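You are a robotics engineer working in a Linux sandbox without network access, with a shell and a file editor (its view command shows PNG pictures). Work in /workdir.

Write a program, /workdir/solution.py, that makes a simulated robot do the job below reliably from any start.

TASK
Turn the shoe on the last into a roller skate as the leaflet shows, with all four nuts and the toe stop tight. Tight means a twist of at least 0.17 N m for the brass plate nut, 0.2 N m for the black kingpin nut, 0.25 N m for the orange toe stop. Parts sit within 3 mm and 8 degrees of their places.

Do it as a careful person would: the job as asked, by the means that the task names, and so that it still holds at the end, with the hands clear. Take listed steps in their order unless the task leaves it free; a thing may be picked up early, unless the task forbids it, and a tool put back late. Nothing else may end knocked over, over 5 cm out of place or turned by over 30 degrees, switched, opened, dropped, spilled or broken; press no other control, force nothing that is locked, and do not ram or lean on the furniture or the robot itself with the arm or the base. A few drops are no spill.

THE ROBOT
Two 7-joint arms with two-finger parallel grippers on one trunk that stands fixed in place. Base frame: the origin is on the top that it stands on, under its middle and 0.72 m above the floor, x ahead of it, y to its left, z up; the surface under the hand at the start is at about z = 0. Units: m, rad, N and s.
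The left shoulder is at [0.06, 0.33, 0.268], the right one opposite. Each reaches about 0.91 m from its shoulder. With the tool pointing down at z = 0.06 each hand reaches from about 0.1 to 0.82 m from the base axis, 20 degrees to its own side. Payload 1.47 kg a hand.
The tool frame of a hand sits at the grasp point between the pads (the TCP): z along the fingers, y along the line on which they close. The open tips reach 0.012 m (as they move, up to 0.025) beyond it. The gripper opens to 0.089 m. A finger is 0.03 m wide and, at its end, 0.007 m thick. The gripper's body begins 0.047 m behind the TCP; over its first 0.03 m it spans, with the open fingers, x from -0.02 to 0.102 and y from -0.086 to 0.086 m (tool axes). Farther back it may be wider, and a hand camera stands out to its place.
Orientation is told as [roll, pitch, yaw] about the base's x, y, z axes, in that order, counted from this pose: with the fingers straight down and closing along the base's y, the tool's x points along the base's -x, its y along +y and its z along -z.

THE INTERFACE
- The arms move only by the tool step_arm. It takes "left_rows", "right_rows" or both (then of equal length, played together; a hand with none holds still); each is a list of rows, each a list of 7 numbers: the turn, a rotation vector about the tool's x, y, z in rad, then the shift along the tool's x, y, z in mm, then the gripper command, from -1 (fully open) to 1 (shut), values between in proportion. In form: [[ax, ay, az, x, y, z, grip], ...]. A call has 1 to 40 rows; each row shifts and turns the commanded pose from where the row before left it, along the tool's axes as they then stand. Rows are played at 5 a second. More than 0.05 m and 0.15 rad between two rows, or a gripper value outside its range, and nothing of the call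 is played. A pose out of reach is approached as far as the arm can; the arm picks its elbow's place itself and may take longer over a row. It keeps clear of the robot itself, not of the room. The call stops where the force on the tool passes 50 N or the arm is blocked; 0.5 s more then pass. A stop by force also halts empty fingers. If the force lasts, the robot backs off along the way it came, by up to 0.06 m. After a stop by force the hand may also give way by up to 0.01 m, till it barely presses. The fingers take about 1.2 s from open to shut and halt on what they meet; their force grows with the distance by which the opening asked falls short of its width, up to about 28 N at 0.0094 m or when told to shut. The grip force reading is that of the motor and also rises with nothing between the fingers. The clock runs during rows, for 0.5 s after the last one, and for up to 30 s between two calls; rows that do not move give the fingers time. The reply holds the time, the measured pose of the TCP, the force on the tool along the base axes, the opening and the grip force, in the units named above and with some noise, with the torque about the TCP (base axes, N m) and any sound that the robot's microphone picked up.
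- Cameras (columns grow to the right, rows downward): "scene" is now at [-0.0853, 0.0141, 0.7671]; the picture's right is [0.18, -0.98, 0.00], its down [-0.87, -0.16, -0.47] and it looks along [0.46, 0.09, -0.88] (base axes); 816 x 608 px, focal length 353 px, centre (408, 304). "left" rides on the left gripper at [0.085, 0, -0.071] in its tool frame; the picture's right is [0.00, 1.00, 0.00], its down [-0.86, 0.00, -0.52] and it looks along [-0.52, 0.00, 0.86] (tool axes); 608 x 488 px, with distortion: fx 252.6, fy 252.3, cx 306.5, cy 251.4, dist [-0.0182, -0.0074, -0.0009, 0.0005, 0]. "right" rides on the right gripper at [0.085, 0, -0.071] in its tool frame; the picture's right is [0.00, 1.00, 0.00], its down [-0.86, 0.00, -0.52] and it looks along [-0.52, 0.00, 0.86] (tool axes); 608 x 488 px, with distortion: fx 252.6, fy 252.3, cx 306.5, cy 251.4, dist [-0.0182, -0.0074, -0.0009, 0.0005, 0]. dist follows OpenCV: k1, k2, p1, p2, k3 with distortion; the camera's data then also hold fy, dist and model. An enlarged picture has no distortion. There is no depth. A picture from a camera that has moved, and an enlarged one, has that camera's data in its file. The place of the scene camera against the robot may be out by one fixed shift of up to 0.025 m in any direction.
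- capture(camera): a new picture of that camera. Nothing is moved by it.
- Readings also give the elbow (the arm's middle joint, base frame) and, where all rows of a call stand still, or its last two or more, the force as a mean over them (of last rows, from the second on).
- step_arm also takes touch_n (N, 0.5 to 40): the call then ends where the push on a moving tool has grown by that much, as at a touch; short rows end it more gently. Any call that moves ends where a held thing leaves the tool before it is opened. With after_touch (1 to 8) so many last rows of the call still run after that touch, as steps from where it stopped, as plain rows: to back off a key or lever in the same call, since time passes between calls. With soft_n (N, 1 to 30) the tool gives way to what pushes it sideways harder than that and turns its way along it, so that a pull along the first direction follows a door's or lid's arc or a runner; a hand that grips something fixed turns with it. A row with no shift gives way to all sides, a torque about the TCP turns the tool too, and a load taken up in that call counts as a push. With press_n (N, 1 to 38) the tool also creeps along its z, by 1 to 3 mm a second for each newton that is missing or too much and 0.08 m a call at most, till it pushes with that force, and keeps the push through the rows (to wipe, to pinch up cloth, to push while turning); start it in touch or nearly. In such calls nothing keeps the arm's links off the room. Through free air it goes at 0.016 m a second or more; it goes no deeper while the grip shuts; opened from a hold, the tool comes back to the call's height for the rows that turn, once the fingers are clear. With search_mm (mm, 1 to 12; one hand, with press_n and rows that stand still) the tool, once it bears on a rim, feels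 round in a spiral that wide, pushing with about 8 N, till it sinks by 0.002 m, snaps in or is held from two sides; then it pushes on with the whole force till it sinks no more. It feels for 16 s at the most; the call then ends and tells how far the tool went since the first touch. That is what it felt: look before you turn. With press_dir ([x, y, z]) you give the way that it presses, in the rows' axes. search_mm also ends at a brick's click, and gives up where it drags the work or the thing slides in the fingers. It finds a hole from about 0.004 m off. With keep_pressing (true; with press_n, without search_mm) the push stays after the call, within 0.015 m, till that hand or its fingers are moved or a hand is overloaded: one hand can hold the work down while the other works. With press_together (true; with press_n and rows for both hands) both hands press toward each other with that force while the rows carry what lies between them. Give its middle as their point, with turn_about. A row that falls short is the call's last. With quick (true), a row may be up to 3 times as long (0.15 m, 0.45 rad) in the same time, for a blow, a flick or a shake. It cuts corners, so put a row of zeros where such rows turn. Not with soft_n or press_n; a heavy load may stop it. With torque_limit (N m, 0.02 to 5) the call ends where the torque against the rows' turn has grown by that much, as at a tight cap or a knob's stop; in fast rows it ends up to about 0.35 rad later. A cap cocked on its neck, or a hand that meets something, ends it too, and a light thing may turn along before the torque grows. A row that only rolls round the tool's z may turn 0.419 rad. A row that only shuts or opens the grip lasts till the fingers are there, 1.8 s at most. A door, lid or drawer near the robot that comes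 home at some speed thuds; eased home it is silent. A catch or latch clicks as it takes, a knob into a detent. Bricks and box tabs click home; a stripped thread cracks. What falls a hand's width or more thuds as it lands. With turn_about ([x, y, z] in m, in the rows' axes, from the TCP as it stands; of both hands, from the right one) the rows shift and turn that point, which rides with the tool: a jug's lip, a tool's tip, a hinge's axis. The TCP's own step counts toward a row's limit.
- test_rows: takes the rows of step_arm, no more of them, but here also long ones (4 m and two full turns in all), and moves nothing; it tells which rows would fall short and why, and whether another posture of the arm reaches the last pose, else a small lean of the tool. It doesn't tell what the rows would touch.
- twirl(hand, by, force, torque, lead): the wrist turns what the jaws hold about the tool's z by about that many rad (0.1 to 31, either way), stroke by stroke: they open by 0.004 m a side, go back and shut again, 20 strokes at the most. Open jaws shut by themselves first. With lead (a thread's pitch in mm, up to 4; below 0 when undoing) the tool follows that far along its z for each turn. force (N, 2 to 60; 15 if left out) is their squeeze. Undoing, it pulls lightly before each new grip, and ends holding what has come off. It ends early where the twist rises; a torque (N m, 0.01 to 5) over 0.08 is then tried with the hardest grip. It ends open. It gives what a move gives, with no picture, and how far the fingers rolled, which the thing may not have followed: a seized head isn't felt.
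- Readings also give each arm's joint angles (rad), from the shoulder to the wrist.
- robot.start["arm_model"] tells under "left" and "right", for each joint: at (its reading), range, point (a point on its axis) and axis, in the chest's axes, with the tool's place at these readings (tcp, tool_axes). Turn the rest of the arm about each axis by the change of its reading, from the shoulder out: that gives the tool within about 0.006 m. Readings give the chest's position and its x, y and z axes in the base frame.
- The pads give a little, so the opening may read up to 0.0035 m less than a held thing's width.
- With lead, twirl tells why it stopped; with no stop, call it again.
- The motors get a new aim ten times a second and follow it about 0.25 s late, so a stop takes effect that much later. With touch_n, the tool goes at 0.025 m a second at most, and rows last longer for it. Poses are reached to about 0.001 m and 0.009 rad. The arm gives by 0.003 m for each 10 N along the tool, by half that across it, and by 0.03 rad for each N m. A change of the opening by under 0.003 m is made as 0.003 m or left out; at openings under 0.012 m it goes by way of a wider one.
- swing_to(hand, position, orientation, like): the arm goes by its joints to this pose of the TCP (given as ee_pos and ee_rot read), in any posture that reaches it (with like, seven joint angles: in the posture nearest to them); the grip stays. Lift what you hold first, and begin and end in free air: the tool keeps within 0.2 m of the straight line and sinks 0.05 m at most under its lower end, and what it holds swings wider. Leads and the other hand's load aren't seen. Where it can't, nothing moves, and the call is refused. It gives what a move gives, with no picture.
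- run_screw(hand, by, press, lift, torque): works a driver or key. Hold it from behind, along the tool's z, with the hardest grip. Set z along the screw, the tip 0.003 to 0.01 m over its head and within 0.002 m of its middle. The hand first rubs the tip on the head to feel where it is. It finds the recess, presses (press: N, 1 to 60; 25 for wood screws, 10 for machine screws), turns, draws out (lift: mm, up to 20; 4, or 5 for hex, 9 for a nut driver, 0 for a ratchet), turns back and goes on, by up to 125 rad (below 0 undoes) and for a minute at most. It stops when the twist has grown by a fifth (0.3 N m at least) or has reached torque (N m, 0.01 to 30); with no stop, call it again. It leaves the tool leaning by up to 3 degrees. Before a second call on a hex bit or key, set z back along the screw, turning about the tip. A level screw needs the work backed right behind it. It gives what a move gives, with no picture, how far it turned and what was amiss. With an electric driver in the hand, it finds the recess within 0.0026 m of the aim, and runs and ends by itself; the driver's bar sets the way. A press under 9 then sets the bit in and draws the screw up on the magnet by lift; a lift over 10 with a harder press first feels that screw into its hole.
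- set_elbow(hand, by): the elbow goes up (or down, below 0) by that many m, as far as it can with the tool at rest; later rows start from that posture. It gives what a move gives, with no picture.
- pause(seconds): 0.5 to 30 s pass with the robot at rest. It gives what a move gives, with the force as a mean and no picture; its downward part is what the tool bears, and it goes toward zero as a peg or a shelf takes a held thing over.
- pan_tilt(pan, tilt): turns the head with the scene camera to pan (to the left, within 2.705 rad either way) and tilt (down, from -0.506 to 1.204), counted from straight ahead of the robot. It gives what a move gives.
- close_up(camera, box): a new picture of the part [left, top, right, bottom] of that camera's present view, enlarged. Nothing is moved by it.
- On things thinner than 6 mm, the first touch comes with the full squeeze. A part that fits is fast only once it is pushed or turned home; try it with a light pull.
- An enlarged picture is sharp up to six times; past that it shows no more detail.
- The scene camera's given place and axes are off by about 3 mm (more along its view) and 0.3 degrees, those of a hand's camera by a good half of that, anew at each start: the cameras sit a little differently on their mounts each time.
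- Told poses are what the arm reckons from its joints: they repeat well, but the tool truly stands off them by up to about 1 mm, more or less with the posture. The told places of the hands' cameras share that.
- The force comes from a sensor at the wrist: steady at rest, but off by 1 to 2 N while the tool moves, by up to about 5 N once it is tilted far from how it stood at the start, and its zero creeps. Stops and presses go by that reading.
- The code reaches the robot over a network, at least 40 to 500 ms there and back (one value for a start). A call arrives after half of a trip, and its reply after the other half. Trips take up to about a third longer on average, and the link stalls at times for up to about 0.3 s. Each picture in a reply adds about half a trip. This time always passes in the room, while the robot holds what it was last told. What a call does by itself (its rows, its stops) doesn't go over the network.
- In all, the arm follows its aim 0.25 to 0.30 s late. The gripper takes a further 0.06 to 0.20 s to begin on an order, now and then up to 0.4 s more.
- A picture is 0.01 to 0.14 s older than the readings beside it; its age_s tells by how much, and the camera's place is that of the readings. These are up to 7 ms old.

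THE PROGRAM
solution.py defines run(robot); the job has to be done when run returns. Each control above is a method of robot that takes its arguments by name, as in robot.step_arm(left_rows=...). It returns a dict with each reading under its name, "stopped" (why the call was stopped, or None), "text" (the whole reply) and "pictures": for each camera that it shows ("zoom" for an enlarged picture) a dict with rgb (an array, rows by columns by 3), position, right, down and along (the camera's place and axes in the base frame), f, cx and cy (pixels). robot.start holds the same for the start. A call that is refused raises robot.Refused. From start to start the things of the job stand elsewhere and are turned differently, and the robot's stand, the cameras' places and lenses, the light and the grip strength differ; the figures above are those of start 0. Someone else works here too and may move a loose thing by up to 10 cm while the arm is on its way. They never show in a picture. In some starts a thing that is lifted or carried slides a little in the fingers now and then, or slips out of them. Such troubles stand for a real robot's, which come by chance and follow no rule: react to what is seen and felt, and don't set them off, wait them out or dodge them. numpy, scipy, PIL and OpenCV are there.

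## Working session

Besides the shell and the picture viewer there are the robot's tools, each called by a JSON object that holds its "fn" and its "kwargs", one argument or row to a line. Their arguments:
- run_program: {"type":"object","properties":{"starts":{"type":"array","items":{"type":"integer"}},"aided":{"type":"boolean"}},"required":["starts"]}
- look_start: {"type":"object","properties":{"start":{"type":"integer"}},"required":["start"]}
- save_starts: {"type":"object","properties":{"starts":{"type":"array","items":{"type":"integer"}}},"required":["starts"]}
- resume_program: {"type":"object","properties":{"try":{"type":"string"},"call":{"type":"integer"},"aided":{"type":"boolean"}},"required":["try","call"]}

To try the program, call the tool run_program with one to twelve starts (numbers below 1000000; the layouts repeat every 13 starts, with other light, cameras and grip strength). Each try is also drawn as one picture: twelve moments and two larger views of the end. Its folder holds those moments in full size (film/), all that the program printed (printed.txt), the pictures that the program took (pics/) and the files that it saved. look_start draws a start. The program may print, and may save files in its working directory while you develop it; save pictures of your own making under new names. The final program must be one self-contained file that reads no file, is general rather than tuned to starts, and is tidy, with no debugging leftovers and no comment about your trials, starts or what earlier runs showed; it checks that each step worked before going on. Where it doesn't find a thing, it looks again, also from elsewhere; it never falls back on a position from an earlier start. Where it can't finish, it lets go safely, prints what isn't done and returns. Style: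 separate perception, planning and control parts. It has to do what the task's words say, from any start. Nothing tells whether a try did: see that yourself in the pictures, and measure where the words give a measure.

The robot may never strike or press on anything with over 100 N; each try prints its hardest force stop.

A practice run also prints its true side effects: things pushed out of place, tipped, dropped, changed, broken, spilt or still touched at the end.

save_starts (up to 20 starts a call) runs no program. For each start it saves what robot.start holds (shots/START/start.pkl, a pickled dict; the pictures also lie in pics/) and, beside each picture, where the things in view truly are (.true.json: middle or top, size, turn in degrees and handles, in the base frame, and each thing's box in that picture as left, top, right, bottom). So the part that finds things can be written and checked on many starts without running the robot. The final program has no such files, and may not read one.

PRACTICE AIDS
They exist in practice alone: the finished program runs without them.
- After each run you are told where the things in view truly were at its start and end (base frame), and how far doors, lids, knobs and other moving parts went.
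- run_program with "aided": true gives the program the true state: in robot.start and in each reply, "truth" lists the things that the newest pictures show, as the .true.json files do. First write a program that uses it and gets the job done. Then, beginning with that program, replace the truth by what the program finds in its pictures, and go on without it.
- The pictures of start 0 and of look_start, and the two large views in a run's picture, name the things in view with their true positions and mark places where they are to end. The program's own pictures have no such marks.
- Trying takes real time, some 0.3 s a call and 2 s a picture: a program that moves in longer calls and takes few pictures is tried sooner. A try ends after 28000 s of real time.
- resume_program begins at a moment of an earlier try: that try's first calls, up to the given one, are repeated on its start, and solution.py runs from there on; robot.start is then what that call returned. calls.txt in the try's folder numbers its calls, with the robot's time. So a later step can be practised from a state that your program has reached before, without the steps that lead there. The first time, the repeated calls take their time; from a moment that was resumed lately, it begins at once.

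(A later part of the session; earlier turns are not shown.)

View /workdir/runs/026_start101/film.png

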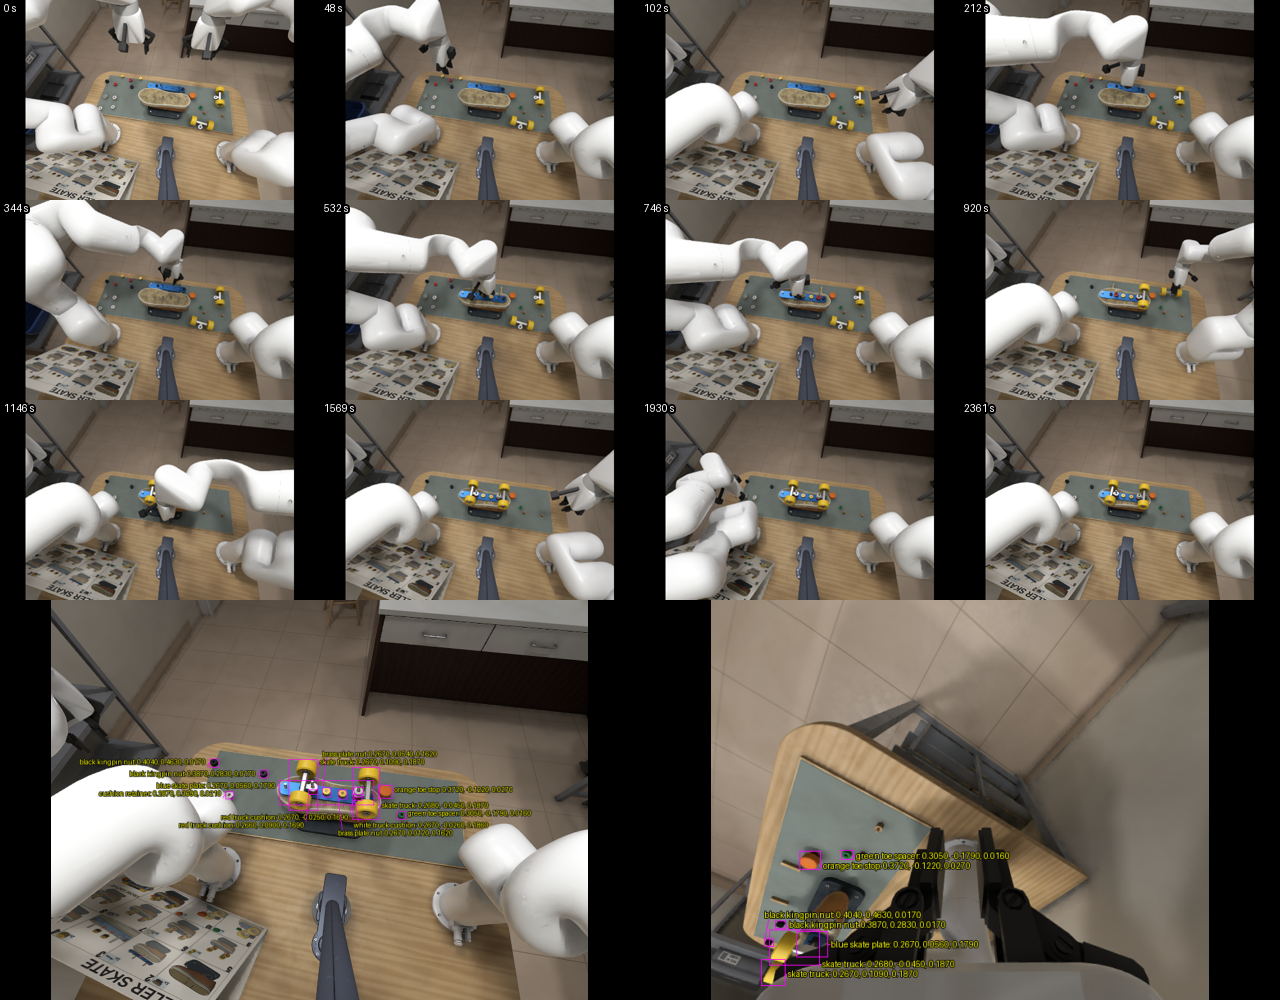

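```bash
cd /workdir; cat src/f_arm.py
```

```text
# =================================================================================================
# Control: the arms
# =================================================================================================

class Arm:
    """Moves one arm and reads it, in mm and in poses."""

    def __init__(self, robot, side):
        self.robot, self.side, self.reply = robot, side, robot.start
        chest = shift(*(1000 * np.array(robot.start["chest position"])))
        chest[:3, :3] = np.array(robot.start["chest axes"]).T
        self.kinematics = Kinematics(robot.start["arm_model"][side], chest)
        self.parking, self.parked = parking(self.kinematics), parked_shape(self.kinematics)
        self.aim = self.tool                    # the commanded pose
        self.opening = self.width               # the commanded opening
        self.load = None                        # what it holds, in the tool's frame
        self.shoe = None                        # where the shoe stands by this arm's reckoning
        self.camera_error = np.zeros(3)         # in the tool's frame
        self.tint = 1.0
        self.lens, self.lens_tool = Picture(robot.start["pictures"][side]), self.tool

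    def read(self, name):
        return np.array(self.reply[f"{self.side}_{name}"], float)

    @property
    def tool(self):
        pose = shift(*(1000 * self.read("ee_pos")))
        pose[:3, :3] = Rotation.from_euler("xyz", self.read("ee_rot")).as_matrix()
        return pose @ DOWN

    @property
    def joints(self):
        return self.read("joint angles")

    @property
    def width(self):
        return 1000 * float(self.read("grip_width"))

    @property
    def roll(self):
        """The wrist's angle, counted the way that tightens."""
        return self.kinematics.sense * self.joints[6]

    def picture(self, screens=(), place=None, reach=None):
        """A picture of the hand's camera: all that it sees, or enlarged around a place."""
        if place is None:
            data = self.robot.capture(camera=self.side)["pictures"][self.side]
        else:
            corners = place + reach * np.r_[np.eye(3), -np.eye(3)]
            pixels = self.lens.project(carry(self.lens_tool @ inverse(self.tool), corners))
            size = self.lens.size
            half = size / 2 * np.clip((np.ptp(pixels, axis=0) / size).max(), 0.17, 1)
            middle = np.clip((pixels.min(0) + pixels.max(0)) / 2, half, size - half)
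            box = [int(value) for value in (*(middle - half), *(middle + half))]
            data = self.robot.close_up(camera=self.side, box=box)["pictures"]["zoom"]
        hand = hand_shape(round(self.width), round(self.width)), self.tool
        return Picture(data, self.tool[:3, :3] @ self.camera_error, self.tint, [hand, *screens])

    def check_load(self):
        if self.load is not None and self.width < self.load.width - 5:
            part, self.load = self.load.part, None
            raise Trouble(f"the {part.name} left the fingers")

    def row(self, change=np.eye(4)):
        grip = np.clip(1 - 2 * self.opening / WIDEST_OPENING, -1, 1)
        return [float(value) for value in (*rotation_vector(change), *change[:3, 3], grip)]

    def rows_to(self, goal, step=35.0, turning=0.13):
        """Rows for a straight move from the commanded pose."""
        vector = rotation_vector(inverse(self.aim) @ goal)
        count = max(1, int(np.ceil(max(gap_between(self.aim, goal)[0] / step, length(vector) / turning))))
        poses = [moved_to(self.aim @ spin(share * vector), self.aim[:3, 3] + share * (goal - self.aim)[:3, 3])
                 for share in np.linspace(0, 1, count + 1)]
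        return [self.row(inverse(a) @ b) for a, b in zip(poses, poses[1:])]

    def play(self, rows, **options):
        """Plays rows and returns why they were stopped, or None."""
        for first in range(0, len(rows), 40):
            batch = rows[first:first + 40]
            self.reply = self.robot.step_arm(**{f"{self.side}_rows": batch}, **options)
            for row in batch:
                self.aim = self.aim @ shift(*row[3:6]) @ spin(row[:3])
            if self.reply["stopped"] or "press_n" in options:
                self.aim = self.tool
            self.check_load()
            if self.reply["stopped"]:
                return self.reply["stopped"]
        return None

    def move(self, goal, step=35.0, **options):
        return self.play(self.rows_to(goal, step), **options)

    def can_reach(self, goal):
        return "fall short" not in self.robot.test_rows(**{f"{self.side}_rows": self.rows_to(goal)})["text"]

    def settle(self, goal, within=0.7):
        """Moves to a pose and takes out what the arm's friction leaves of the way."""
        stopped = self.move(goal, 10, touch_n=7)
        for _ in range(3):
            error = (goal - self.tool)[:3, 3]
            if stopped or length(np.cross(error, goal[:3, 2])) < within:
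                break
            stopped = self.move(shift(*(0.7 * error)) @ self.aim, touch_n=7)
        return stopped

    def grip(self, opening):
        if abs(opening - self.opening) > 0.5:
            self.opening = opening
            self.play([self.row()])

    def let_go(self, play=RELEASE):
        load, self.load = self.load, None
        self.grip(load.width + play)

    def swing(self, joints):
        """Goes to a posture by the joints; False if the robot will not, or takes another one."""
        goal = self.kinematics.forward(joints)[0]
        orientation = Rotation.from_matrix((goal @ DOWN)[:3, :3]).as_euler("xyz")
        try:
            self.reply = self.robot.swing_to(hand=self.side, position=(place_of(goal) / 1000).tolist(),
                                             orientation=orientation.tolist(), like=joints.tolist())
        except self.robot.Refused:
            self.kinematics.refused.append(joints)
            return False
        self.aim = self.tool if self.reply["stopped"] else goal
        self.check_load()
        if self.reply["stopped"]:
            raise Trouble(f"the {self.side} arm was stopped on its way")
        if np.abs(self.joints - joints).max() > 0.7:
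            self.move(shift(z=max(TRAVEL_HEIGHT + 100 - self.aim[2, 3], 0)) @ self.aim, 25)
            return False
        return True

    def go(self, room, posture):
        """Goes to a posture by a clear route; False if there is none that the robot will take."""
        for refusals in range(3):
            ways = routes(room, self.joints, posture, hand_boxes(self.width, self.load))
            route = next(itertools.islice(ways, refusals, None), None)
            if route is None:
                return self.climb(room) and self.go(room, posture)
            if all(self.swing(via) for via in route):
                return True
        return False

    def climb(self, room, height=80):
        """Lifts a low hand straight up; False if it is high already or the way is not clear."""
        poses = [shift(z=z) @ self.aim for z in np.linspace(20, height, int(height / 20))]
        clear = all(room.clearance(hand_boxes(self.width, self.load), pose) > 4 for pose in poses)
        return clear and poses[-1][2, 3] < TRAVEL_HEIGHT and self.can_reach(poses[-1]) and not self.move(poses[-1], 20)


class Bench:
    """The two arms, of which one works while the other stands aside, and the scene before them."""

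    def __init__(self, robot):
        self.robot = robot
        self.arms = [Arm(robot, side) for side in ("left", "right")]
        self.arm = None
        self.scene = Scene(find_shoe(robot), [arm.kinematics.shoulder for arm in self.arms])
        self.dismissed = []                 # places that looked like a part and were none
        self.vain_searches = 0

    def room(self, arm=None, without=None):
        arm = arm or self.arm
        solids = self.scene.solids([thing for thing in self.scene.loose if thing is not without])
        return Room(arm.kinematics, self.scene.ground, [*solids, (self.other(arm).parked, np.eye(4))])

    def park(self, arm):
        if travel_time(arm.joints, arm.parking) > 0.2 and not arm.go(self.room(arm), arm.parking):
            raise Trouble(f"the {arm.side} arm finds no way out")

    def use(self, arm):
        if arm is not self.arm:
            self.park(self.other(arm))
            self.arm = arm
            self.scene.shoe = self.scene.shoe if arm.shoe is None else arm.shoe

    def other(self, arm):
        return self.arms[arm is self.arms[0]]

    def arm_for(self, place):
        return min(self.arms, key=lambda arm: abs(place[1] - arm.kinematics.shoulder[1]) - 150 * (arm is self.arm))

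    def view(self, target, height):
        """Brings the camera above a target; False if it cannot get there."""
        room, arm = self.room(), self.arm
        postures = viewpoints(room, arm.joints, target, height, hand_boxes(arm.width, arm.load))
        return any(arm.go(room, posture) for posture in itertools.islice(postures, 8))

    def close_up(self, place, part):
        """An enlarged picture of a part at a place."""
        others = [thing for thing in self.scene.loose
                  if length(thing.place - place) > 25 or (part in LARGE and thing.part is not part)]
        large = [thing for thing in others if thing.part in LARGE]
        return self.arm.picture(self.scene.solids(large), place, part.size + 22)
```

```bash
cd /workdir; cat src/d_motion.py
```

```text
# =================================================================================================
# Planning: the arm's postures, the free room, and ways through it
# =================================================================================================

WRIST = (0, 0, -247)        # in the tool's frame
CRAMPED = 240.0             # with the wrist nearer to the shoulder, the elbow may have to lean
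SWIVEL = 0.95               # rad; how far it leans
TRAVEL_HEIGHT = 320.0


class Kinematics:
    """Where a seven-joint arm's tool is for given joint angles, and the other way round."""

    def __init__(self, model, chest):
        self.zero = np.array(model["at"])
        self.low, self.high = np.array(model["range"]).T
        self.points = carry(chest, 1000 * np.array(model["point"]))
        self.axes = unit(model["axis"]) @ chest[:3, :3].T
        tool = shift(*(1000 * np.array(model["tcp"])))
        tool[:3, :3] = Rotation.from_matrix(np.array(model["tool_axes"]).T).as_matrix()
        self.tool = chest @ tool
        self.shoulder = self.points[0]
        self.sense = np.sign(self.axes[0, 2])
        self.refused = []                       # postures that the robot would not go to, once for each try

    def forward(self, joints):
        """The tool's pose, and a point on each joint's axis and its direction."""
        rotation, offset = np.eye(3), np.zeros(3)
        points, axes = np.empty((2, 7, 3))
        for i, change in enumerate(joints - self.zero):
            points[i], axes[i] = rotation @ self.points[i] + offset, rotation @ self.axes[i]
            rotation = rotation @ cv2.Rodrigues(change * self.axes[i])[0]
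            offset = points[i] - rotation @ self.points[i]
        pose = shift(*offset)
        pose[:3, :3] = rotation
        return pose @ self.tool, points, axes

    def solve(self, goal, joints, keep_swivel=False):
        """The joint angles near the given ones that bring the tool to a pose, or None."""
        joints, least = np.array(joints, float), np.inf
        for count in range(25):
            pose, points, axes = self.forward(joints)
            error = np.r_[(goal - pose)[:3, 3] / 300, rotation_vector(goal @ inverse(pose))]
            if length(error) < 3e-4:
                return joints
            if count > 5 and length(error) > 0.9 * least:
                break
            least = length(error)
            jacobian = np.vstack([np.cross(axes, pose[:3, 3] - points).T / 300, axes.T])
            jacobian[:, 2] *= not keep_swivel
            change = jacobian.T @ np.linalg.solve(jacobian @ jacobian.T + 1e-3 * np.eye(6), error)
            joints += change / max(1, np.abs(change).max() / 0.5)
            joints[:6] = np.clip(joints, self.low, self.high)[:6]
        return None

    def slack(self, joints):
        """How far the joints are from the ends of their ranges."""
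        return min((joints - self.low).min(), (self.high - joints).min())

    def bearing(self, place):
        return np.arctan2(*(place - self.shoulder)[1::-1])

    def posture(self, goal, swivel=0.0):
        """Elbow-up joint angles for a tool pose that leave every joint some play, or None.

        The robot swings only to poses that it also reaches with the elbow upright.
        """
        if swivel and self.posture(goal) is None:
            return None
        bearing = self.bearing(carry(goal, WRIST))
        roll = (bearing - np.arctan2(-goal[1, 0], -goal[0, 0])) % (2 * np.pi) - np.pi
        guess = np.array([self.sense * bearing, -0.3, 0, 2.4, 0, 1.0, self.sense * roll])
        joints = self.solve(goal, guess + swivel * np.array([-0.65, 0, 1, 0, 0.9, 0, -0.6]), keep_swivel=True)
        if joints is None or sum(np.abs(joints - other)[:6].max() < 0.08 for other in self.refused) > 1:
            return None
        joints[6] = (joints[6] + np.pi) % (2 * np.pi) - np.pi
        return joints if self.slack(joints) > 0.05 and abs(joints[4]) < 2.0 else None

    def follow(self, joints, goal):
        """The joint angles after a straight move to a pose, or None if a joint runs out."""
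        start = self.forward(joints)[0]
        steps = 1 + int(gap_between(start, goal)[0] / 30)
        turning = rotation_vector(inverse(start) @ goal)
        for share in np.arange(1, steps + 1) / steps:
            place = start[:3, 3] + share * (goal - start)[:3, 3]
            after = self.solve(moved_to(start @ spin(share * turning), place), joints)
            if after is None or self.slack(after) < 0.02 or np.abs(after - joints).max() > 0.6:
                return None
            joints = after
        return joints

    def raised(self, joints, farthest=560):
        """A posture above the given one with the tool upright and the wrist rolled alike."""
        place = place_of(self.forward(joints)[0])
        bearing = self.bearing(place)
        radius = np.clip(length((place - self.shoulder)[:2]), 260, farthest)
        place = self.shoulder * (1, 1, 0) + (radius * np.cos(bearing), radius * np.sin(bearing), TRAVEL_HEIGHT)
        yaw = bearing - np.pi - self.sense * np.clip(joints[6], -2.9, 2.9)
        return self.posture(shift(*place) @ spin(yaw * Z) @ DOWN)


def hand_boxes(opening, load=None):
    """The boxes, in the tool's frame, around the hand and what it holds."""
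    boxes = hand_shape(round(opening), round(opening)).solids
    return boxes if load is None else (*boxes, box_around(load.points))


class Room:
    """Everything that one arm must keep clear of, as points, and the ground."""

    def __init__(self, arm, ground, solids):
        self.arm, self.ground = arm, ground
        self.points = np.concatenate([carry(pose, shape.skin) for shape, pose in solids])
        self.foreign = self.points[length((self.points - arm.shoulder)[:, :2]) > 90][::3]

    def height_of(self, points, margin=1.0):
        """How far the lowest of some points is above the board or the table."""
        points = points[points[:, 2] < points[:, 2].min() + BOARD_TOP]
        return (points[:, 2] - self.ground.level(points, margin, bare=True)).min()

    def clearance(self, boxes, tool, sweep=np.zeros(3), enough=30.0):
        """The least distance to the things from boxes on the tool, while it shifts along its axes."""
        low = np.array([box.low for box in boxes]) + np.minimum(sweep, 0)
        high = np.array([box.high for box in boxes]) + np.maximum(sweep, 0)
        for stride in (17, 1):              # a few of the points will often show a clash
            points = carry(inverse(tool), self.points[::stride])
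            points = points[((points > low.min(0) - enough) & (points < high.max(0) + enough)).all(1), None]
            gaps = np.maximum(np.maximum(low - points, points - high), 0)
            gap = np.sqrt(np.einsum("ijk,ijk->ij", gaps, gaps).min(initial=enough ** 2))
            if gap == 0:
                break
        return gap

    def arm_clearance(self, joints, boxes):
        """The least distance from the hand and the forearm to anything, the ground included."""
        tool = self.arm.forward(joints)[0]
        corners = np.array([list(itertools.product(*zip(box.low, box.high))) for box in boxes]).reshape(-1, 3)
        return min(self.clearance(boxes, tool), self.link_clearance(joints), self.height_of(carry(tool, corners), 10))

    def link_clearance(self, joints):
        elbow, wrist = self.arm.forward(joints)[1][[3, 5]]
        return length(self.foreign[:, None] - np.linspace(elbow, wrist, 5)).min() - 60

    def reach(self, *poses, swivel=0.0):
        """The posture at the first of some poses, if the tool can go on straight through the others."""
        postures = [self.arm.posture(poses[0], swivel)]
        for pose in poses[1:]:
            postures.append(None if postures[-1] is None else self.arm.follow(postures[-1], pose))
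        if postures[-1] is not None and min(map(self.link_clearance, postures)) > 10:
            return postures[0]
        return None

    def sees(self, eye, target):
        """Whether nothing tall stands between an eye and a target."""
        offsets = self.points[self.points[:, 2] > target[2] + 45] - target
        line = unit(eye - target)
        offsets = offsets[offsets @ line < length(eye - target)]
        return length(np.cross(offsets, line)).min(initial=np.inf) > 16


def routes(room, start, goal, boxes):
    """Lists of postures that lead by joint moves from start to goal, the best first.

    Drawing the hand in as it rises keeps a load away from the table's edge.
    """
    def clearance(a, b):
        steps = 2 + int(max(np.abs(b - a)[:6].max() / 0.06, abs(b - a)[6] / 0.2))
        return min(room.arm_clearance(joints, boxes) for joints in np.linspace(a, b, steps))

    wanted = min(18.0, *(0.85 * room.arm_clearance(end, boxes) for end in (start, goal)))
    up, over, drawn_in = room.arm.raised(start), room.arm.raised(goal), room.arm.raised(start, 320)
    if up is not None and drawn_in is not None and travel_time(up, drawn_in) < 0.1:
        drawn_in = None
    unrolled = None if over is None else room.arm.raised(np.r_[start[:6], over[6]])
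    second_best = []
    for vias in ([], [drawn_in], [up], [over], [drawn_in, over], [up, over], [up, unrolled, over]):
        if all(via is not None for via in vias):
            route = [*vias, goal]
            least = min(clearance(a, b) for a, b in zip([start, *vias], route))
            if least >= max(wanted, 4):
                yield route
            elif least >= 4:
                second_best.append((-least, len(second_best), route))
    yield from (route for *_, route in sorted(second_best))


def way_out(room, tool, boxes):
    """Where a hand that may be under the shoe or its wheels has to draw back to, before it goes up."""
    for back in range(0, 120, 20) if tool[2, 3] < SOLE_TOP else ():
        pose = tool @ shift(z=-back)
        if all(room.clearance(boxes, shift(z=z) @ pose, enough=3) > 1 for z in range(20, 230, 15)):
            return pose
    return tool


def travel_time(start, goal):
    return max(np.abs(goal - start)[:6].max(), 0.5 * abs(goal - start)[6])


def viewpoints(room, joints, target, height, boxes):
    """Postures from which the hand's camera looks down at a target, the handiest first."""
    for extra, aside in ((0, 0.25), (0, 0), (60, 0.1), (60, 0.4), (130, 0.1), (130, 0.45)):
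        found = []
        for yaw in range(0, 360, 20):
            eye = shift(*target) @ shift(z=height + extra) @ turn(Z, yaw) @ DOWN @ shift(aside * (height + extra))
            tool = eye @ shift(*-CAMERA_PLACE)
            if room.clearance(boxes, tool) >= 22 and room.sees(place_of(eye), target):
                posture = room.reach(tool)
                if posture is not None:
                    found.append(posture)
        yield from sorted(found, key=lambda posture: travel_time(joints, posture))[:3]


def parking(arm):
    """A posture that leaves the table to the other arm."""
    bearing = 55 * np.sign(arm.shoulder[1])
    return arm.posture(shift(*arm.shoulder[:2], TRAVEL_HEIGHT) @ turn(Z, bearing) @ shift(300) @ turn(Z, 180) @ DOWN)


def parked_shape(arm):
    """The room that a parked arm takes."""
    foot, hand = shift(*arm.shoulder[:2]), arm.forward(parking(arm))[0]
    return Shape(tube(170, 0, 205, foot), tube(285, 205, 600, foot), tube(230, -300, 30, hand), step=7)
```

```bash
cd /workdir; awk '$2>1380' runs/026_start101/calls.txt | grep -v close_up | awk '{printf "%s:%s:%s ", $1,$2,substr($4,1,4)} END{print ""}' | cut -c1-7000; cat dev/debug.py; cat dev/x_res.py
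```

```text
865:1382.3:swin 866:1382.6:capt 881:1396.9:swin 882:1399.8:swin 883:1400.1:capt 892:1408.0:swin 893:1408.2:capt 900:1415.1:swin 901:1415.3:capt 911:1422.4:swin 912:1422.7:capt 918:1429.4:swin 919:1433.6:swin 920:1433.8:capt 939:1451.4:swin 940:1451.6:capt 955:1460.9:swin 956:1461.2:capt 960:1466.5:swin 961:1470.0:swin 962:1470.3:capt 964:1489.2:swin 965:1492.3:swin 966:1492.5:capt 967:1498.0:swin 968:1498.2:capt 969:1501.2:swin 972:1507.1:swin 975:1510.9:swin 976:1511.1:capt 979:1528.9:swin 980:1531.8:swin 981:1532.0:capt 982:1537.5:swin 983:1537.8:capt 984:1540.8:swin 987:1546.6:swin 990:1549.7:swin 991:1550.0:capt 992:1553.0:swin 993:1553.2:capt 995:1557.0:swin 996:1557.3:capt 997:1561.9:swin 998:1562.1:capt 999:1566.2:swin 1000:1569.0:swin 1001:1569.2:capt 1003:1572.4:swin 1004:1572.6:capt 1005:1575.2:swin 1006:1575.4:capt 1007:1577.3:swin 1008:1577.6:capt 1013:1583.2:swin 1014:1586.0:swin 1015:1586.2:capt 1018:1590.9:swin 1019:1591.1:capt 1020:1595.7:swin 1021:1597.1:swin 1022:1597.3:capt 1028:1601.7:swin 1029:1601.9:capt 1046:1614.7:swin 1047:1614.9:capt 1060:1626.2:swin 1061:1628.9:swin 1062:1629.1:capt 1067:1635.4:swin 1068:1635.6:capt 1075:1642.8:swin 1076:1643.0:capt 1080:1647.9:swin 1081:1648.2:capt 1086:1652.4:swin 1087:1652.6:capt 1094:1660.6:swin 1095:1660.9:capt 1101:1669.2:swin 1102:1669.4:capt 1113:1681.4:swin 1114:1681.7:capt 1127:1692.6:swin 1128:1692.8:capt 1133:1698.0:swin 1134:1700.5:swin 1135:1700.8:capt 1140:1708.2:swin 1141:1711.9:swin 1142:1712.2:capt 1144:1715.8:swin 1145:1716.1:capt 1154:1722.1:swin 1155:1722.3:capt 1162:1729.3:swin 1163:1729.6:capt 1170:1735.5:swin 1171:1735.7:capt 1182:1743.3:swin 1183:1745.6:swin 1184:1747.1:swin 1185:1747.3:capt 1190:1752.2:swin 1191:1752.4:capt 1211:1765.9:swin 1212:1766.2:capt 1218:1773.1:swin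 1219:1774.7:swin 1220:1774.9:capt 1229:1781.5:swin 1230:1781.7:capt 1236:1788.1:swin 1237:1788.4:capt 1254:1802.8:swin 1255:1805.7:swin 1256:1805.9:capt 1262:1812.6:swin 1263:1812.8:capt 1275:1824.1:swin 1276:1824.3:capt 1298:1840.4:swin 1299:1840.7:capt 1317:1854.6:swin 1318:1854.8:capt 1325:1863.6:swin 1326:1863.8:capt 1338:1878.2:swin 1339:1878.4:capt 1353:1891.2:swin 1354:1891.5:capt 1357:1909.7:swin 1358:1911.9:swin 1359:1912.2:capt 1360:1916.8:swin 1361:1917.1:capt 1362:1920.1:swin 1365:1925.9:swin 1368:1929.7:swin 1369:1929.9:capt 1371:1947.3:swin 1372:1950.2:swin 1373:1950.5:capt 1374:1956.0:swin 1375:1956.2:capt 1376:1959.2:swin 1379:1964.9:swin 1382:1968.0:swin 1383:1968.3:capt 1384:1971.9:swin 1385:1972.2:capt 1386:1975.9:swin 1387:1976.1:capt 1389:1981.5:swin 1390:1981.8:capt 1391:1985.8:swin 1392:1988.6:swin 1393:1988.8:capt 1394:1991.3:swin 1395:1991.5:capt 1396:1994.1:swin 1397:1994.4:capt 1398:1996.4:swin 1399:1996.7:capt 1401:2000.8:swin 1402:2001.1:capt 1405:2005.3:swin 1406:2005.5:capt 1410:2010.4:swin 1411:2010.6:capt 1425:2023.0:swin 1426:2023.3:capt 1428:2026.8:swin 1429:2027.0:capt 1434:2033.2:swin 1435:2036.8:swin 1436:2037.1:capt 1440:2043.0:swin 1441:2043.3:capt 1446:2049.4:swin 1447:2049.6:capt 1452:2056.6:swin 1453:2056.9:capt 1464:2066.7:swin 1465:2067.0:capt 1482:2082.9:swin 1483:2083.1:capt 1493:2091.9:swin 1494:2092.2:capt 1506:2102.3:swin 1507:2102.6:capt 1513:2111.7:swin 1514:2111.9:capt 1528:2125.7:swin 1529:2129.2:swin 1530:2129.4:capt 1531:2131.6:swin 1532:2131.9:capt 1535:2136.8:swin 1536:2137.1:capt 1547:2148.2:swin 1548:2148.5:capt 1553:2152.8:swin 1554:2153.0:capt 1569:2161.8:swin 1570:2162.0:capt 1579:2169.1:swin 1580:2169.3:capt 1591:2178.3:swin 1592:2179.8:swin 1593:2180.0:capt 1616:2195.0:swin 1617:2195.2:capt 1625:2203.4:swin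 1626:2205.6:swin 1627:2205.8:capt 1641:2215.8:swin 1642:2219.2:swin 1643:2222.0:swin 1644:2222.3:capt 1647:2226.5:swin 1648:2226.7:capt 1662:2236.9:swin 1663:2237.2:capt 1687:2252.0:swin 1688:2252.2:capt 1703:2264.2:swin 1704:2264.5:capt 1710:2270.3:swin 1711:2270.6:capt 1723:2279.9:swin 1724:2280.1:capt 1738:2292.1:swin 1739:2292.4:capt 1757:2309.1:swin 1758:2309.3:capt 1768:2318.6:swin 1769:2321.5:swin 1770:2321.8:capt 1777:2328.7:swin 1778:2328.9:capt 1786:2337.1:swin 1787:2340.6:swin 1788:2340.8:capt 1790:2358.1:swin 1791:2360.5:swin 


# ---------------------------------------------------------------- DEV ONLY
import builtins, time, traceback
np.set_printoptions(precision=1, suppress=True, linewidth=200)
LOG = open('log.txt', 'w'); STATE = dict(t=0, n=0, truth=[], bench=None)
def log(*a): builtins.print(f"[{STATE['n']} {STATE['t']:.0f}]", *a, file=LOG, flush=True)
def print(*a):
    log('##', *a)
    if 'done' != str(a[0])[-4:]: builtins.print(f"{STATE['t']:.0f}", *a)
TRUE_NAMES = {'brass nut':'brass plate nut','red cushion':'red truck cushion','white cushion':'white truck cushion','retainer':'cushion retainer','black nut':'black kingpin nut','green spacer':'green toe spacer','toe stop':'orange toe stop','truck':'skate truck','plate':'blue skate plate'}
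def true_of(part, pose):
    c = carry(pose, (22.5, 0, 28.5) if part is PLATE else (5, 0, 0) if part is TRUCK else (0, 0, 0))
    ts = [t for t in STATE['truth'] if t['name'] == TRUE_NAMES[part.name]]
    if not ts: return ''
    t = min(ts, key=lambda t: length(1000 * np.array(t['centre']) - c))
    return f"ERR {c - 1000 * np.array(t['centre'])} true tilt {t['tilt']} yaw {t['yaw']}"
def brief(th): return 'None' if th is None else f"{th.part.name} {th.place} tilt {tilt_of(th.pose):.0f} hd {heading_of(th.pose):.0f} q {th.quality:.2f} {true_of(th.part, th.pose)}"
class Proxy:
    def __init__(s, r): s.r = r; s.start = r.start; s.Refused = r.Refused
    def __getattr__(s, name):
        f = getattr(s.r, name)
        def call(**k):
            STATE['n'] += 1
            if STATE['t'] > STATE.get('limit', 2700): raise TimeoutError('dev time limit')
            try: r = f(**k)
            except s.Refused as e: log('  .', name, 'REFUSED', str(e)[:200]); raise
            if r.get('truth'): STATE['truth'] = r['truth']
            if 't' in r and r['t'] is not None: STATE['t'] = float(r['t'])
            if name in ('step_arm', 'swing_to'):
                side = k.get('hand') or ('left' if 'left_rows' in k else 'right')
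                o = {a: (np.round(b, 2) if a != 'press_dir' else '') for a, b in k.items() if a in ('touch_n', 'press_n', 'torque_limit')}
                extra = [l[:170] for l in r['text'].split('\n') if not l.startswith(('left', 'right', 't:', 'chest', 'head', 'stopped', 'truth')) and l.strip()]
                log('  .', name[:5], side[0], len(k.get(side + '_rows', [])), ' '.join(f'{a[:3]}{b}' for a, b in o.items()), 1000 * np.array(r[side + '_ee_pos']), np.degrees(r[side + '_ee_rot']).round(), 'F', np.array(r[side + '_ft_force']), 'Tz', r[side + '_wrist_torque'][2], 'w', round(1000 * r[side + '_grip_width'], 1), 'j7', round(r[side + '_joint angles'][6], 2), (r['stopped'] or '')[:90].replace('stopped in row', 'STOP').replace('the force on the tool changed by as much as was asked', 'touch'), *extra)
            elif name == 'test_rows':
                if 'every row is in reach' not in r['text']: log('  . test', r['text'][:250])
            else: log('  .', name, k.get('box', ''))
            return r
        return call
def spy(name, show):
    f = globals()[name]
    def g(*a, **k):
        t = time.process_time(); r = f(*a, **k); log(name, show(r, *a), f'cpu {time.process_time() - t:.1f}'); return r
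    globals()[name] = g
def rel(a, b):
    d = inverse(a) @ b; return f"{d[:3, 3]} {np.degrees(rotation_vector(d))}"
spy('identify', lambda r, parts, rough, pics, g, *b: f"{len(parts)} at {place_of(rough)} x{len(pics)} -> {brief(r)}")
spy('find_sole', lambda r, *a: f"{place_of(r.pose)} {heading_of(r.pose):.1f} q {r.quality:.2f}")
spy('find_studs', lambda r, *a: f"{place_of(r.pose)} {heading_of(r.pose):.1f} q {r.quality:.2f}")
spy('calibrate', lambda r, *a: f"{place_of(r[0])} {heading_of(r[0]):.2f} cam {r[1]} dis {r[2]:.2f}")
spy('find_in_hand', lambda r, load, tool, p: f"{r.part.name} was {load.place} now {r.place} change {rel(load.pose, r.pose)} q {r.quality:.2f} {true_of(r.part, tool @ r.pose)}")
spy('find_on_pin', lambda r, seat, place, p: f"{seat.name} {rel(place, r.pose)} q {r.quality:.2f} {true_of(r.part, r.pose)}")
spy('find_on_tip', lambda r, part, tip, p: f"{rel(tip, r.pose)} q {r.quality:.2f} {true_of(r.part, r.pose)}")
spy('best_grasp', lambda r, room, th, *a: f"{'L' if room.arm.shoulder[1] > 0 else 'R'} {th.part.name} " + ('None' if r is None else f"c {r.cost:.1f} at {place_of(r.tool)} tilt {tilt_of(r.tool @ DOWN):.0f} lean {tilt_of(inverse(r.load.pose) @ DOWN):.0f} held {r.load.place} op {r.opening:.0f}"))
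spy('measure_plate', lambda r, b: f"{place_of(b.scene.plate)} {heading_of(b.scene.plate):.2f}")
spy('search', lambda r, b, parts: f"{len(b.scene.loose)} known; missing {[p.name for p in (*LARGE, *RINGS) if b.scene.missing(p)]}")
spy('lower', lambda r, arm, seat, tool: f"{seat.name} off {place_of(arm.tool) - place_of(tool)}")
spy('look_at_pin', lambda r, b, seat: f'{seat.name} h {r[1]:.1f} q {r[0].quality:.2f}')
_run = run
def run(robot):
    try: _run(Proxy(robot))
    except Exception: log(traceback.format_exc()); builtins.print(traceback.format_exc()[-160:])
    builtins.print('end', STATE['t'], 'cpu', round(time.process_time()))


# DEV ONLY: a resumed start may hold no pictures
_run2 = _run
def _run(robot):
    start = dict(robot.start); pics = dict(start.get('pictures') or {})
    for c in ('left', 'right', 'scene'):
        if c not in pics: pics[c] = robot.capture(camera=c)['pictures'][c]
    start['pictures'] = pics; robot.start = start; STATE['limit'] = 800
    _run2(robot)
```

```bash
cd /workdir; sed -n '955,995p' runs/026_start101/calls.txt | tr '\n' ';'; echo; cat src/h_handling.py
```

```text
955 1460.9 s swing_to;956 1461.2 s capture;957 1461.6 s close_up;958 1462.8 s close_up;959 1463.4 s close_up;960 1466.5 s swing_to;961 1470.0 s swing_to;962 1470.3 s capture;963 1471.0 s close_up;964 1489.2 s swing_to;965 1492.3 s swing_to;966 1492.5 s capture;967 1498.0 s swing_to;968 1498.2 s capture;969 1501.2 s swing_to;970 1501.5 s close_up;971 1502.2 s close_up;972 1507.1 s swing_to;973 1507.3 s close_up;974 1508.0 s close_up;975 1510.9 s swing_to;976 1511.1 s capture;977 1511.8 s close_up;978 1512.9 s close_up;979 1528.9 s swing_to;980 1531.8 s swing_to;981 1532.0 s capture;982 1537.5 s swing_to;983 1537.8 s capture;984 1540.8 s swing_to;985 1541.0 s close_up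;986 1541.7 s close_up;987 1546.6 s swing_to;988 1546.8 s close_up;989 1547.5 s close_up;990 1549.7 s swing_to;991 1550.0 s capture;992 1553.0 s swing_to;993 1553.2 s capture;994 1554.0 s close_up;995 1557.0 s swing_to;


# =================================================================================================
# Control: taking, placing and screwing
# =================================================================================================

WRIST_SWEEP = 2.6           # rad either way
PATIENCE = 10               # troubles in one step


def draw_back(bench):
    """Brings the hand out from under what overhangs it; returns why it was stopped, or None."""
    arm = bench.arm
    pose = way_out(bench.room(), arm.aim, hand_boxes(arm.width))
    return arm.move(pose, 10, touch_n=15) if gap_between(arm.aim, pose)[0] > 1 else None


def rise(bench):
    """Lifts the hand straight up till it is clear of everything; a load that is caught stays behind."""
    arm, room = bench.arm, bench.room()
    draw_back(bench)
    boxes = hand_boxes(arm.width, arm.load)
    for height in range(0, 270, 10):
        tool = shift(z=height) @ arm.aim
        if room.clearance(boxes, tool) > 25 and tool[2, 3] > 75:
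            break
    if not height:
        return
    caught = arm.load is not None and (arm.move(shift(z=10) @ arm.aim, 2, touch_n=11) or arm.move(tool, 10, touch_n=11))
    if caught:
        arm.let_go()
    if arm.move(tool, 20) or caught:
        raise Trouble(f"the {arm.side} hand met something on its way up")


def plan_grasp(bench, arm, thing, seat, wanted=None):
    return best_grasp(bench.room(arm, thing), thing, seat, bench.scene.place_for(seat), arm.joints, wanted)


def look_closely(bench, arms, thing):
    """Looks at a loose thing and at what lies around it, with the first of some arms that can;
    returns the enlarged picture."""
    for arm in arms:
        bench.use(arm)
        if bench.view(thing.place, 170 if thing.part in RINGS else 210):
            look_round(bench)
            return examine(bench, thing)
    raise Trouble(f"the {thing.part.name} cannot be looked at")


def get_ready(bench, thing, seat):
    """Brings the handier arm in front of a thing, looking at it on the way; returns the grasp."""
    arm = bench.arm_for(thing.place)
    first = look_closely(bench, (arm, bench.other(arm)), thing)
    arm = bench.arm
    grasp = plan_grasp(bench, arm, thing, seat)
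    if grasp is None or grasp.cost > 7:
        rival = plan_grasp(bench, bench.other(arm), thing, seat)
        if rival is not None and (grasp is None or rival.cost + 2 < grasp.cost):
            arm = bench.other(arm)
            first = look_closely(bench, [arm], thing)
            grasp = plan_grasp(bench, arm, thing, seat)
    seen_twice = False
    for _ in range(10):
        if grasp is None:
            break
        arm.grip(grasp.opening)
        way, angle = gap_between(arm.tool, grasp.before)
        in_front = seen_twice and way < 22 and angle < 18
        if in_front and arm.can_reach(grasp.tool):
            return grasp
        if not in_front and arm.go(bench.room(), grasp.ready):
            examine(bench, thing, [first])
            seen_twice = True
        else:
            thing.failed.append(grasp.tool)
        grasp = plan_grasp(bench, arm, thing, seat, grasp.tool)
    raise Trouble(f"there is no way to take the {thing.part.name}")


def close_on(arm, tool, load):
    """Goes straight in to a tool pose and shuts the jaws on a part."""
    part, opening = load.part, arm.opening
    stopped = arm.move(tool @ shift(z=-45), 25) or arm.settle(tool @ shift(z=-14))
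    stopped = stopped or arm.move(arm.aim @ shift(z=carry(inverse(arm.tool), place_of(tool))[2]), 3, touch_n=4)
    if stopped and gap_between(arm.tool, tool)[0] > 2.5:
        raise Trouble(f"the fingers met something on their way to the {part.name}")
    if stopped:
        arm.move(arm.aim @ shift(z=-0.7))
    arm.grip(0)
    if not -2.5 < arm.width - load.width < 3.2:
        arm.grip(opening)
        raise Trouble(f"the jaws did not get the {part.name}")
    miss = carry(inverse(arm.tool), place_of(tool)) * (1, 0, 1)
    arm.load = Thing(part, shift(*miss) @ load.pose)


def take(bench, seat):
    """Picks up a part for a seat."""
    scene, part = bench.scene, seat.part
    if scene.missing(part):
        search(bench, [part])
    if scene.missing(part):                 # nothing better turned up
        bench.vain_searches += 1
        scene.misses.clear()
    if not scene.lying(part):
        raise Trouble(f"no {part.name} is to be found")
    thing = min(scene.lying(part), key=lambda thing: (scene.setbacks(thing), -thing.quality))
    scene.misses.append(thing)
    grasp = get_ready(bench, thing, seat)
    arm = bench.arm
    try:
        close_on(arm, grasp.tool, grasp.load)
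    except Trouble:
        thing.failed += [grasp.tool, grasp.tool @ turn(Z, 180)]
        arm.move(grasp.before, 20)
        raise
    scene.misses.pop()
    scene.loose.remove(thing)
    if arm.move(shift(z=15) @ arm.aim, 8, touch_n=15) or draw_back(bench) or arm.move(shift(z=45) @ arm.aim, 20):
        raise Trouble(f"the {part.name} does not come away")


def put_down(bench):
    """Lays what the hand holds on a free spot of the board."""
    arm, room = bench.arm, bench.room()
    for tool, posture, _ in itertools.islice(put_downs(room, arm.load, place_of(arm.tool)), 12):
        if arm.go(room, posture) and arm.can_reach(tool):
            arm.move(shift(z=14) @ tool, 10, touch_n=7) or arm.move(shift(z=-2) @ tool, 3, touch_n=4)
            bench.scene.add(Thing(arm.load.part, arm.tool @ arm.load.pose))
            arm.let_go(2 * RELEASE)
            arm.move(arm.aim @ shift(z=-50), 15)
            return
    raise Trouble(f"there is no place for the {arm.load.part.name}")


def bring_over(bench, seat):
    """Carries the load above its pin; returns the tool pose at which it will come to rest on it, or
    None if it cannot go on as it is held."""
    arm, room, place = bench.arm, bench.room(), bench.scene.place_for(seat)
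    for looked in (False, True, True):
        for tool, posture in itertools.islice(seatings(room, seat, place, arm.load, arm.joints), 4):
            hover = hover_over(tool, arm.load)
            way, angle = gap_between(arm.tool, hover)
            if looked and way < 30 and angle < 25:
                return tool
            if seat.part is PLATE and hover[2, 3] > arm.aim[2, 3] + 40:         # it is not to be swung over the parts
                arm.climb(room, hover[2, 3] - arm.aim[2, 3])
            if arm.go(room, posture):
                look_at_load(bench)
                break
        else:
            break
    return None


def lower(arm, seat, tool):
    """Lowers the load down its pin, feeling for the hole where it meets a rim.

    A nut that sinks past its thread is upside down.
    """
    def left():
        return arm.tool[2, 3] - tool[2, 3]

    def sink():
        if left() > -4:
            arm.move(shift(z=-left() - 4.5) @ arm.aim, 3, touch_n=4)

    part, slack = seat.part, min(2.5, 0.45 * (seat.entry - seat.landing))
    for _ in range(3):
        sink()
        for feeling in ({}, {"search_mm": 4}):
            if left() > slack:
                arm.play([arm.row()] * 5, press_n=6, press_dir=(-arm.tool[2, :3]).tolist(), **feeling)
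                if part.twist and left() <= slack:
                    arm.move(shift(z=1.5) @ arm.aim)
                    sink()
        if left() <= -3.3:
            if part.twist:
                arm.load = Thing(part, arm.load.pose @ turn(X, 180))
            raise Trouble(f"the {part.name} does not come to rest where it should")
        if left() <= 2.5:
            return
    if part.twist or left() > seat.entry - 6:
        raise Trouble(f"the {part.name} does not go on its pin")


def put_on(bench, seat):
    """Puts the load on its pin and lets go; False if it cannot go on as it is held."""
    arm, tool = bench.arm, bring_over(bench, seat)
    if tool is None:
        return False
    above = shift(z=seat.entry - seat.landing + 6) @ tool
    if sum(gap_between(arm.aim, hover_over(tool, arm.load))) > 6:
        arm.move(hover_over(tool, arm.load), 15)
    if arm.settle(above):
        raise Trouble(f"the {seat.part.name} met something above its pin")
    lower(arm, seat, tool)
    arm.let_go()
    return True


def take_hold_on_pin(bench, seat, seen):
    """Grips a part where it was seen on its pin."""
    arm, room = bench.arm, bench.room()
    for grasp in grasps_on_pin(room, seen, seat, bench.scene.place_for(seat), arm.joints):
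        arm.grip(grasp.opening)
        if arm.go(room, grasp.ready):
            close_on(arm, grasp.tool, grasp.load)
            return
    raise Trouble(f"the {seat.name} is out of reach")


def screw_down(bench, seat):
    """Turns the nut that the open jaws stand around, stroke by stroke, till it is tight.

    A nut that never gets tight is kept in the jaws, and taken to be upside down.
    """
    arm, part = bench.arm, seat.part
    axis = bench.scene.skate @ shift(seat.pose[0, 3], 0, seat.tips + finger_reach(part.width))

    def stroke(angle, pitch, step):
        count = max(1, int(np.ceil(abs(angle) / step)))
        return [arm.row(shift(z=pitch * angle / count / (2 * np.pi)) @ spin(angle / count * Z))] * count

    def take_anew(roll):
        arm.grip(part.width + 5)
        centred = axis @ turn(Z, heading_of(inverse(axis) @ arm.aim @ DOWN)) @ DOWN
        rows = arm.rows_to(centred, 5) + stroke(min(roll - arm.roll, 0), 0, 0.41)
        if arm.play(rows):
            raise Trouble(f"the fingers met something beside the {seat.name}")
        arm.grip(0)
        if abs(arm.width - part.width) > 2.5:
            arm.grip(part.width + 5)
            raise Trouble(f"the {seat.name} is not between the jaws")

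    twist, snug = 1.35 * part.twist, False
    for _ in range(20):
        take_anew(1.0 if snug else -WRIST_SWEEP)
        if not snug:
            snug = "torque" in (arm.play(stroke(WRIST_SWEEP - arm.roll, 1.2 * PITCH, 0.41), torque_limit=0.1) or "")
        elif "torque" in (arm.play(stroke(1.2, 0, 0.04), torque_limit=twist) or ""):
            arm.grip(part.width + 5)
            return
        else:
            twist, snug = max(twist - 0.015, 1.15 * part.twist), False
    arm.load = Thing(part, inverse(arm.tool) @ bench.scene.place_for(seat) @ turn(X, 180))
    raise Trouble(f"the {seat.name} does not get tight")


# =================================================================================================
# Control: the job
# =================================================================================================

def free_hand(bench):
    """Brings the hand clear and lays down what it holds."""
    rise(bench)
    if bench.arm.load is not None:
        put_down(bench)


def fit_part(bench, seat, on_pin):
    """Fits a loose part, or finishes the one that was seen on the pin; False if the part has to be
    laid down and taken anew."""
    if on_pin is None:
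        take(bench, seat)
    else:
        take_hold_on_pin(bench, seat, on_pin)
        height = on_pin.place[2] - bench.scene.place_for(seat)[2, 3]
        if seat.part.twist and height < seat.landing + 2 and tilt_of(on_pin.pose) < COCKED:
            bench.arm.let_go()
        else:
            rise(bench)
    if bench.arm.load is not None and not put_on(bench, seat):
        return False
    if seat.part.twist:
        screw_down(bench, seat)
    return True


def do_step(bench, seat, troubles):
    """Does one step of the leaflet and makes sure of it.

    Screwing and troubles may have shifted the plate, and after troubles the part may be on its pin.
    """
    fitted, part, on_pin = bench.scene.fitted, seat.part, None
    free_hand(bench)
    if fitted and (troubles or fitted[-1].part is PLATE or fitted[-1].part.twist):
        measure_plate(bench)
    if troubles:
        seen, height = look_at_pin(bench, seat)
        if height < SEATED and seen.quality > PLAINLY and not part.twist:
            return
        on_pin = seen if seen.quality > (0.46 if part is PLATE or troubles > 2 else 0.25 + 0.07 * troubles) else None
    for _ in range(6):
        finished, on_pin = fit_part(bench, seat, on_pin), None
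        free_hand(bench)
        if finished:
            seen, height = look_at_pin(bench, seat)
            if height < SEATED and seen.quality > FAINTLY:
                return
            raise Trouble(f"the {part.name} is not seen in its place")
    raise Trouble(f"the {part.name} does not come to lie the right way up")


def assemble(bench):
    """Goes through the leaflet, and tries each step again where it runs into trouble."""
    scene, troubles = bench.scene, Counter()
    while scene.open_seats:
        seat = scene.open_seats[0]
        try:
            do_step(bench, seat, troubles[seat])
        except Trouble as trouble:
            print(f"{seat.name}: {trouble}")
            troubles[seat] += 1
            if troubles[seat] >= PATIENCE or bench.vain_searches > 2:
                raise Trouble(f"the {seat.name} could not be fitted") from trouble
            continue
        print(f"{seat.name}: done")
        scene.fitted.append(seat)
        if seat is TOE_TRUCK and troubles[seat]:            # in falling it may have upset the other one
            scene.fitted.remove(HEEL_TRUCK)
            troubles[HEEL_TRUCK] += 1


def run(robot):
    bench = None
    try:
        bench = Bench(robot)
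        for arm in bench.arms[::-1]:
            measure_shoe(bench, arm)
            arm.grip(36)
        search(bench, (*LARGE, *RINGS))
        assemble(bench)
    except (Trouble, robot.Refused) as trouble:
        print(f"Stopped: {trouble}.")
        print("Not done: " + ", ".join(seat.name for seat in (bench.scene.open_seats if bench else LEAFLET)) + ".")
    if bench is not None and bench.arm is not None:
        try:
            free_hand(bench)
            bench.park(bench.arm)
        except (Trouble, robot.Refused) as trouble:
            print(f"The hand is not clear: {trouble}.")
```

```bash
cd /workdir; cat dev/bare.py | head -60; cat dev/fake.py; ls runs/026_start101/pics | sed -n '1,6p'; ls runs/026_start101/pics | grep -E '^0?9(5[5-9]|6[0-9])_'
```

```text
"""pictures of clean runs (no log): tool pose from the camera data"""
from runs import *
def wides(run):
    fs=sorted((f for f in glob.glob(f'/workdir/runs/{run}/pics/*.png') if not f.split('/')[-1].startswith('000') and 'zoom' not in f),key=lambda f:int(f.split('/')[-1].split('_')[0]))
    return fs
def cam(p): T=S.shift(*p.eye); T[:3,:3]=p.axes.T; return T
def bare(f,n,tint=None,w=36):
    side='left' if 'left' in f else 'right'; a=runs_A[side]; p=S.Picture(raw(f))
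    tool=cam(p)@S.inverse(cam(a.lens))@a.lens_tool
    sc=S.Scene(shoe_of(n),[a.kinematics.shoulder for a in runs_A.values()]); scr=[(S.hand_shape(w,w),tool),*sc.solids([])]
    t=S.board_tint(S.Picture(raw(f),screens=scr),sc.ground) if tint is None else tint
    return S.Picture(raw(f),np.zeros(3),1.0 if t is None else t,scr)
import runs; runs_A=runs._A
if __name__=='__main__':
    fs=wides('021_start93'); ims=[];L=[]
    for f in fs[6:60]:
        p=S.Picture(raw(f))
        if S.in_range(p,np.array([288.,-157,85])): ims.append(cv2.resize(cv2.imread(f),None,fx=.55,fy=.55,interpolation=cv2.INTER_AREA)); L.append(f.split('/')[-1])
    print(L); sheet(ims[:8],4,labels=L)
"""kinematic stand-in for dry runs"""
import pickle,json,glob,numpy as np,copy
from scipy.spatial.transform import Rotation as Rot
class Fake:
    class Refused(Exception): pass
    def __init__(s,S,n):
        s.S=S; s.start=pickle.load(open(f'/workdir/shots/{n}/start.pkl','rb')); th={}
        for f in glob.glob(f'/workdir/shots/{n}/pics/*.true.json'):
            for t in json.load(open(f))['things']: th[t['name'],tuple(t['centre'])]=t
        s.start['truth']=list(th.values()); s.r=dict(s.start)
        s.k={a:S.Arm(s,a).kinematics for a in ('left','right')}
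    def set(s,a,q):
        T=s.k[a].forward(q)[0]; s.r=dict(s.r); s.r[a+'_joint angles']=list(q); s.r[a+'_ee_pos']=list(T[:3,3]/1000); s.r[a+'_ee_rot']=list(Rot.from_matrix((T@s.S.DOWN)[:3,:3]).as_euler('xyz')); s.r['t']+=2; return s.r
    def swing_to(s,hand,position,orientation,like): return s.set(hand,np.array(like))
    def step_arm(s,**k): return s.r
    def test_rows(s,**k): return s.r
    def capture(s,camera): return s.r
    def close_up(s,camera,box): r=dict(s.r); r['pictures']={'zoom':r['pictures'][camera]}; return r
000_left.json
000_left.png
000_right.json
000_right.png
000_scene.json
000_scene.png
956_right.json
956_right.png
957_zoom.json
957_zoom.png
958_zoom.json
958_zoom.png
959_zoom.json
959_zoom.png
960_zoom.json
960_zoom.png
961_zoom.json
961_zoom.png
962_zoom.json
962_zoom.png
965_right.json
965_right.png
966_zoom.json
966_zoom.png
967_zoom.json
967_zoom.png
968_zoom.json
968_zoom.png
969_zoom.json
969_zoom.png
```

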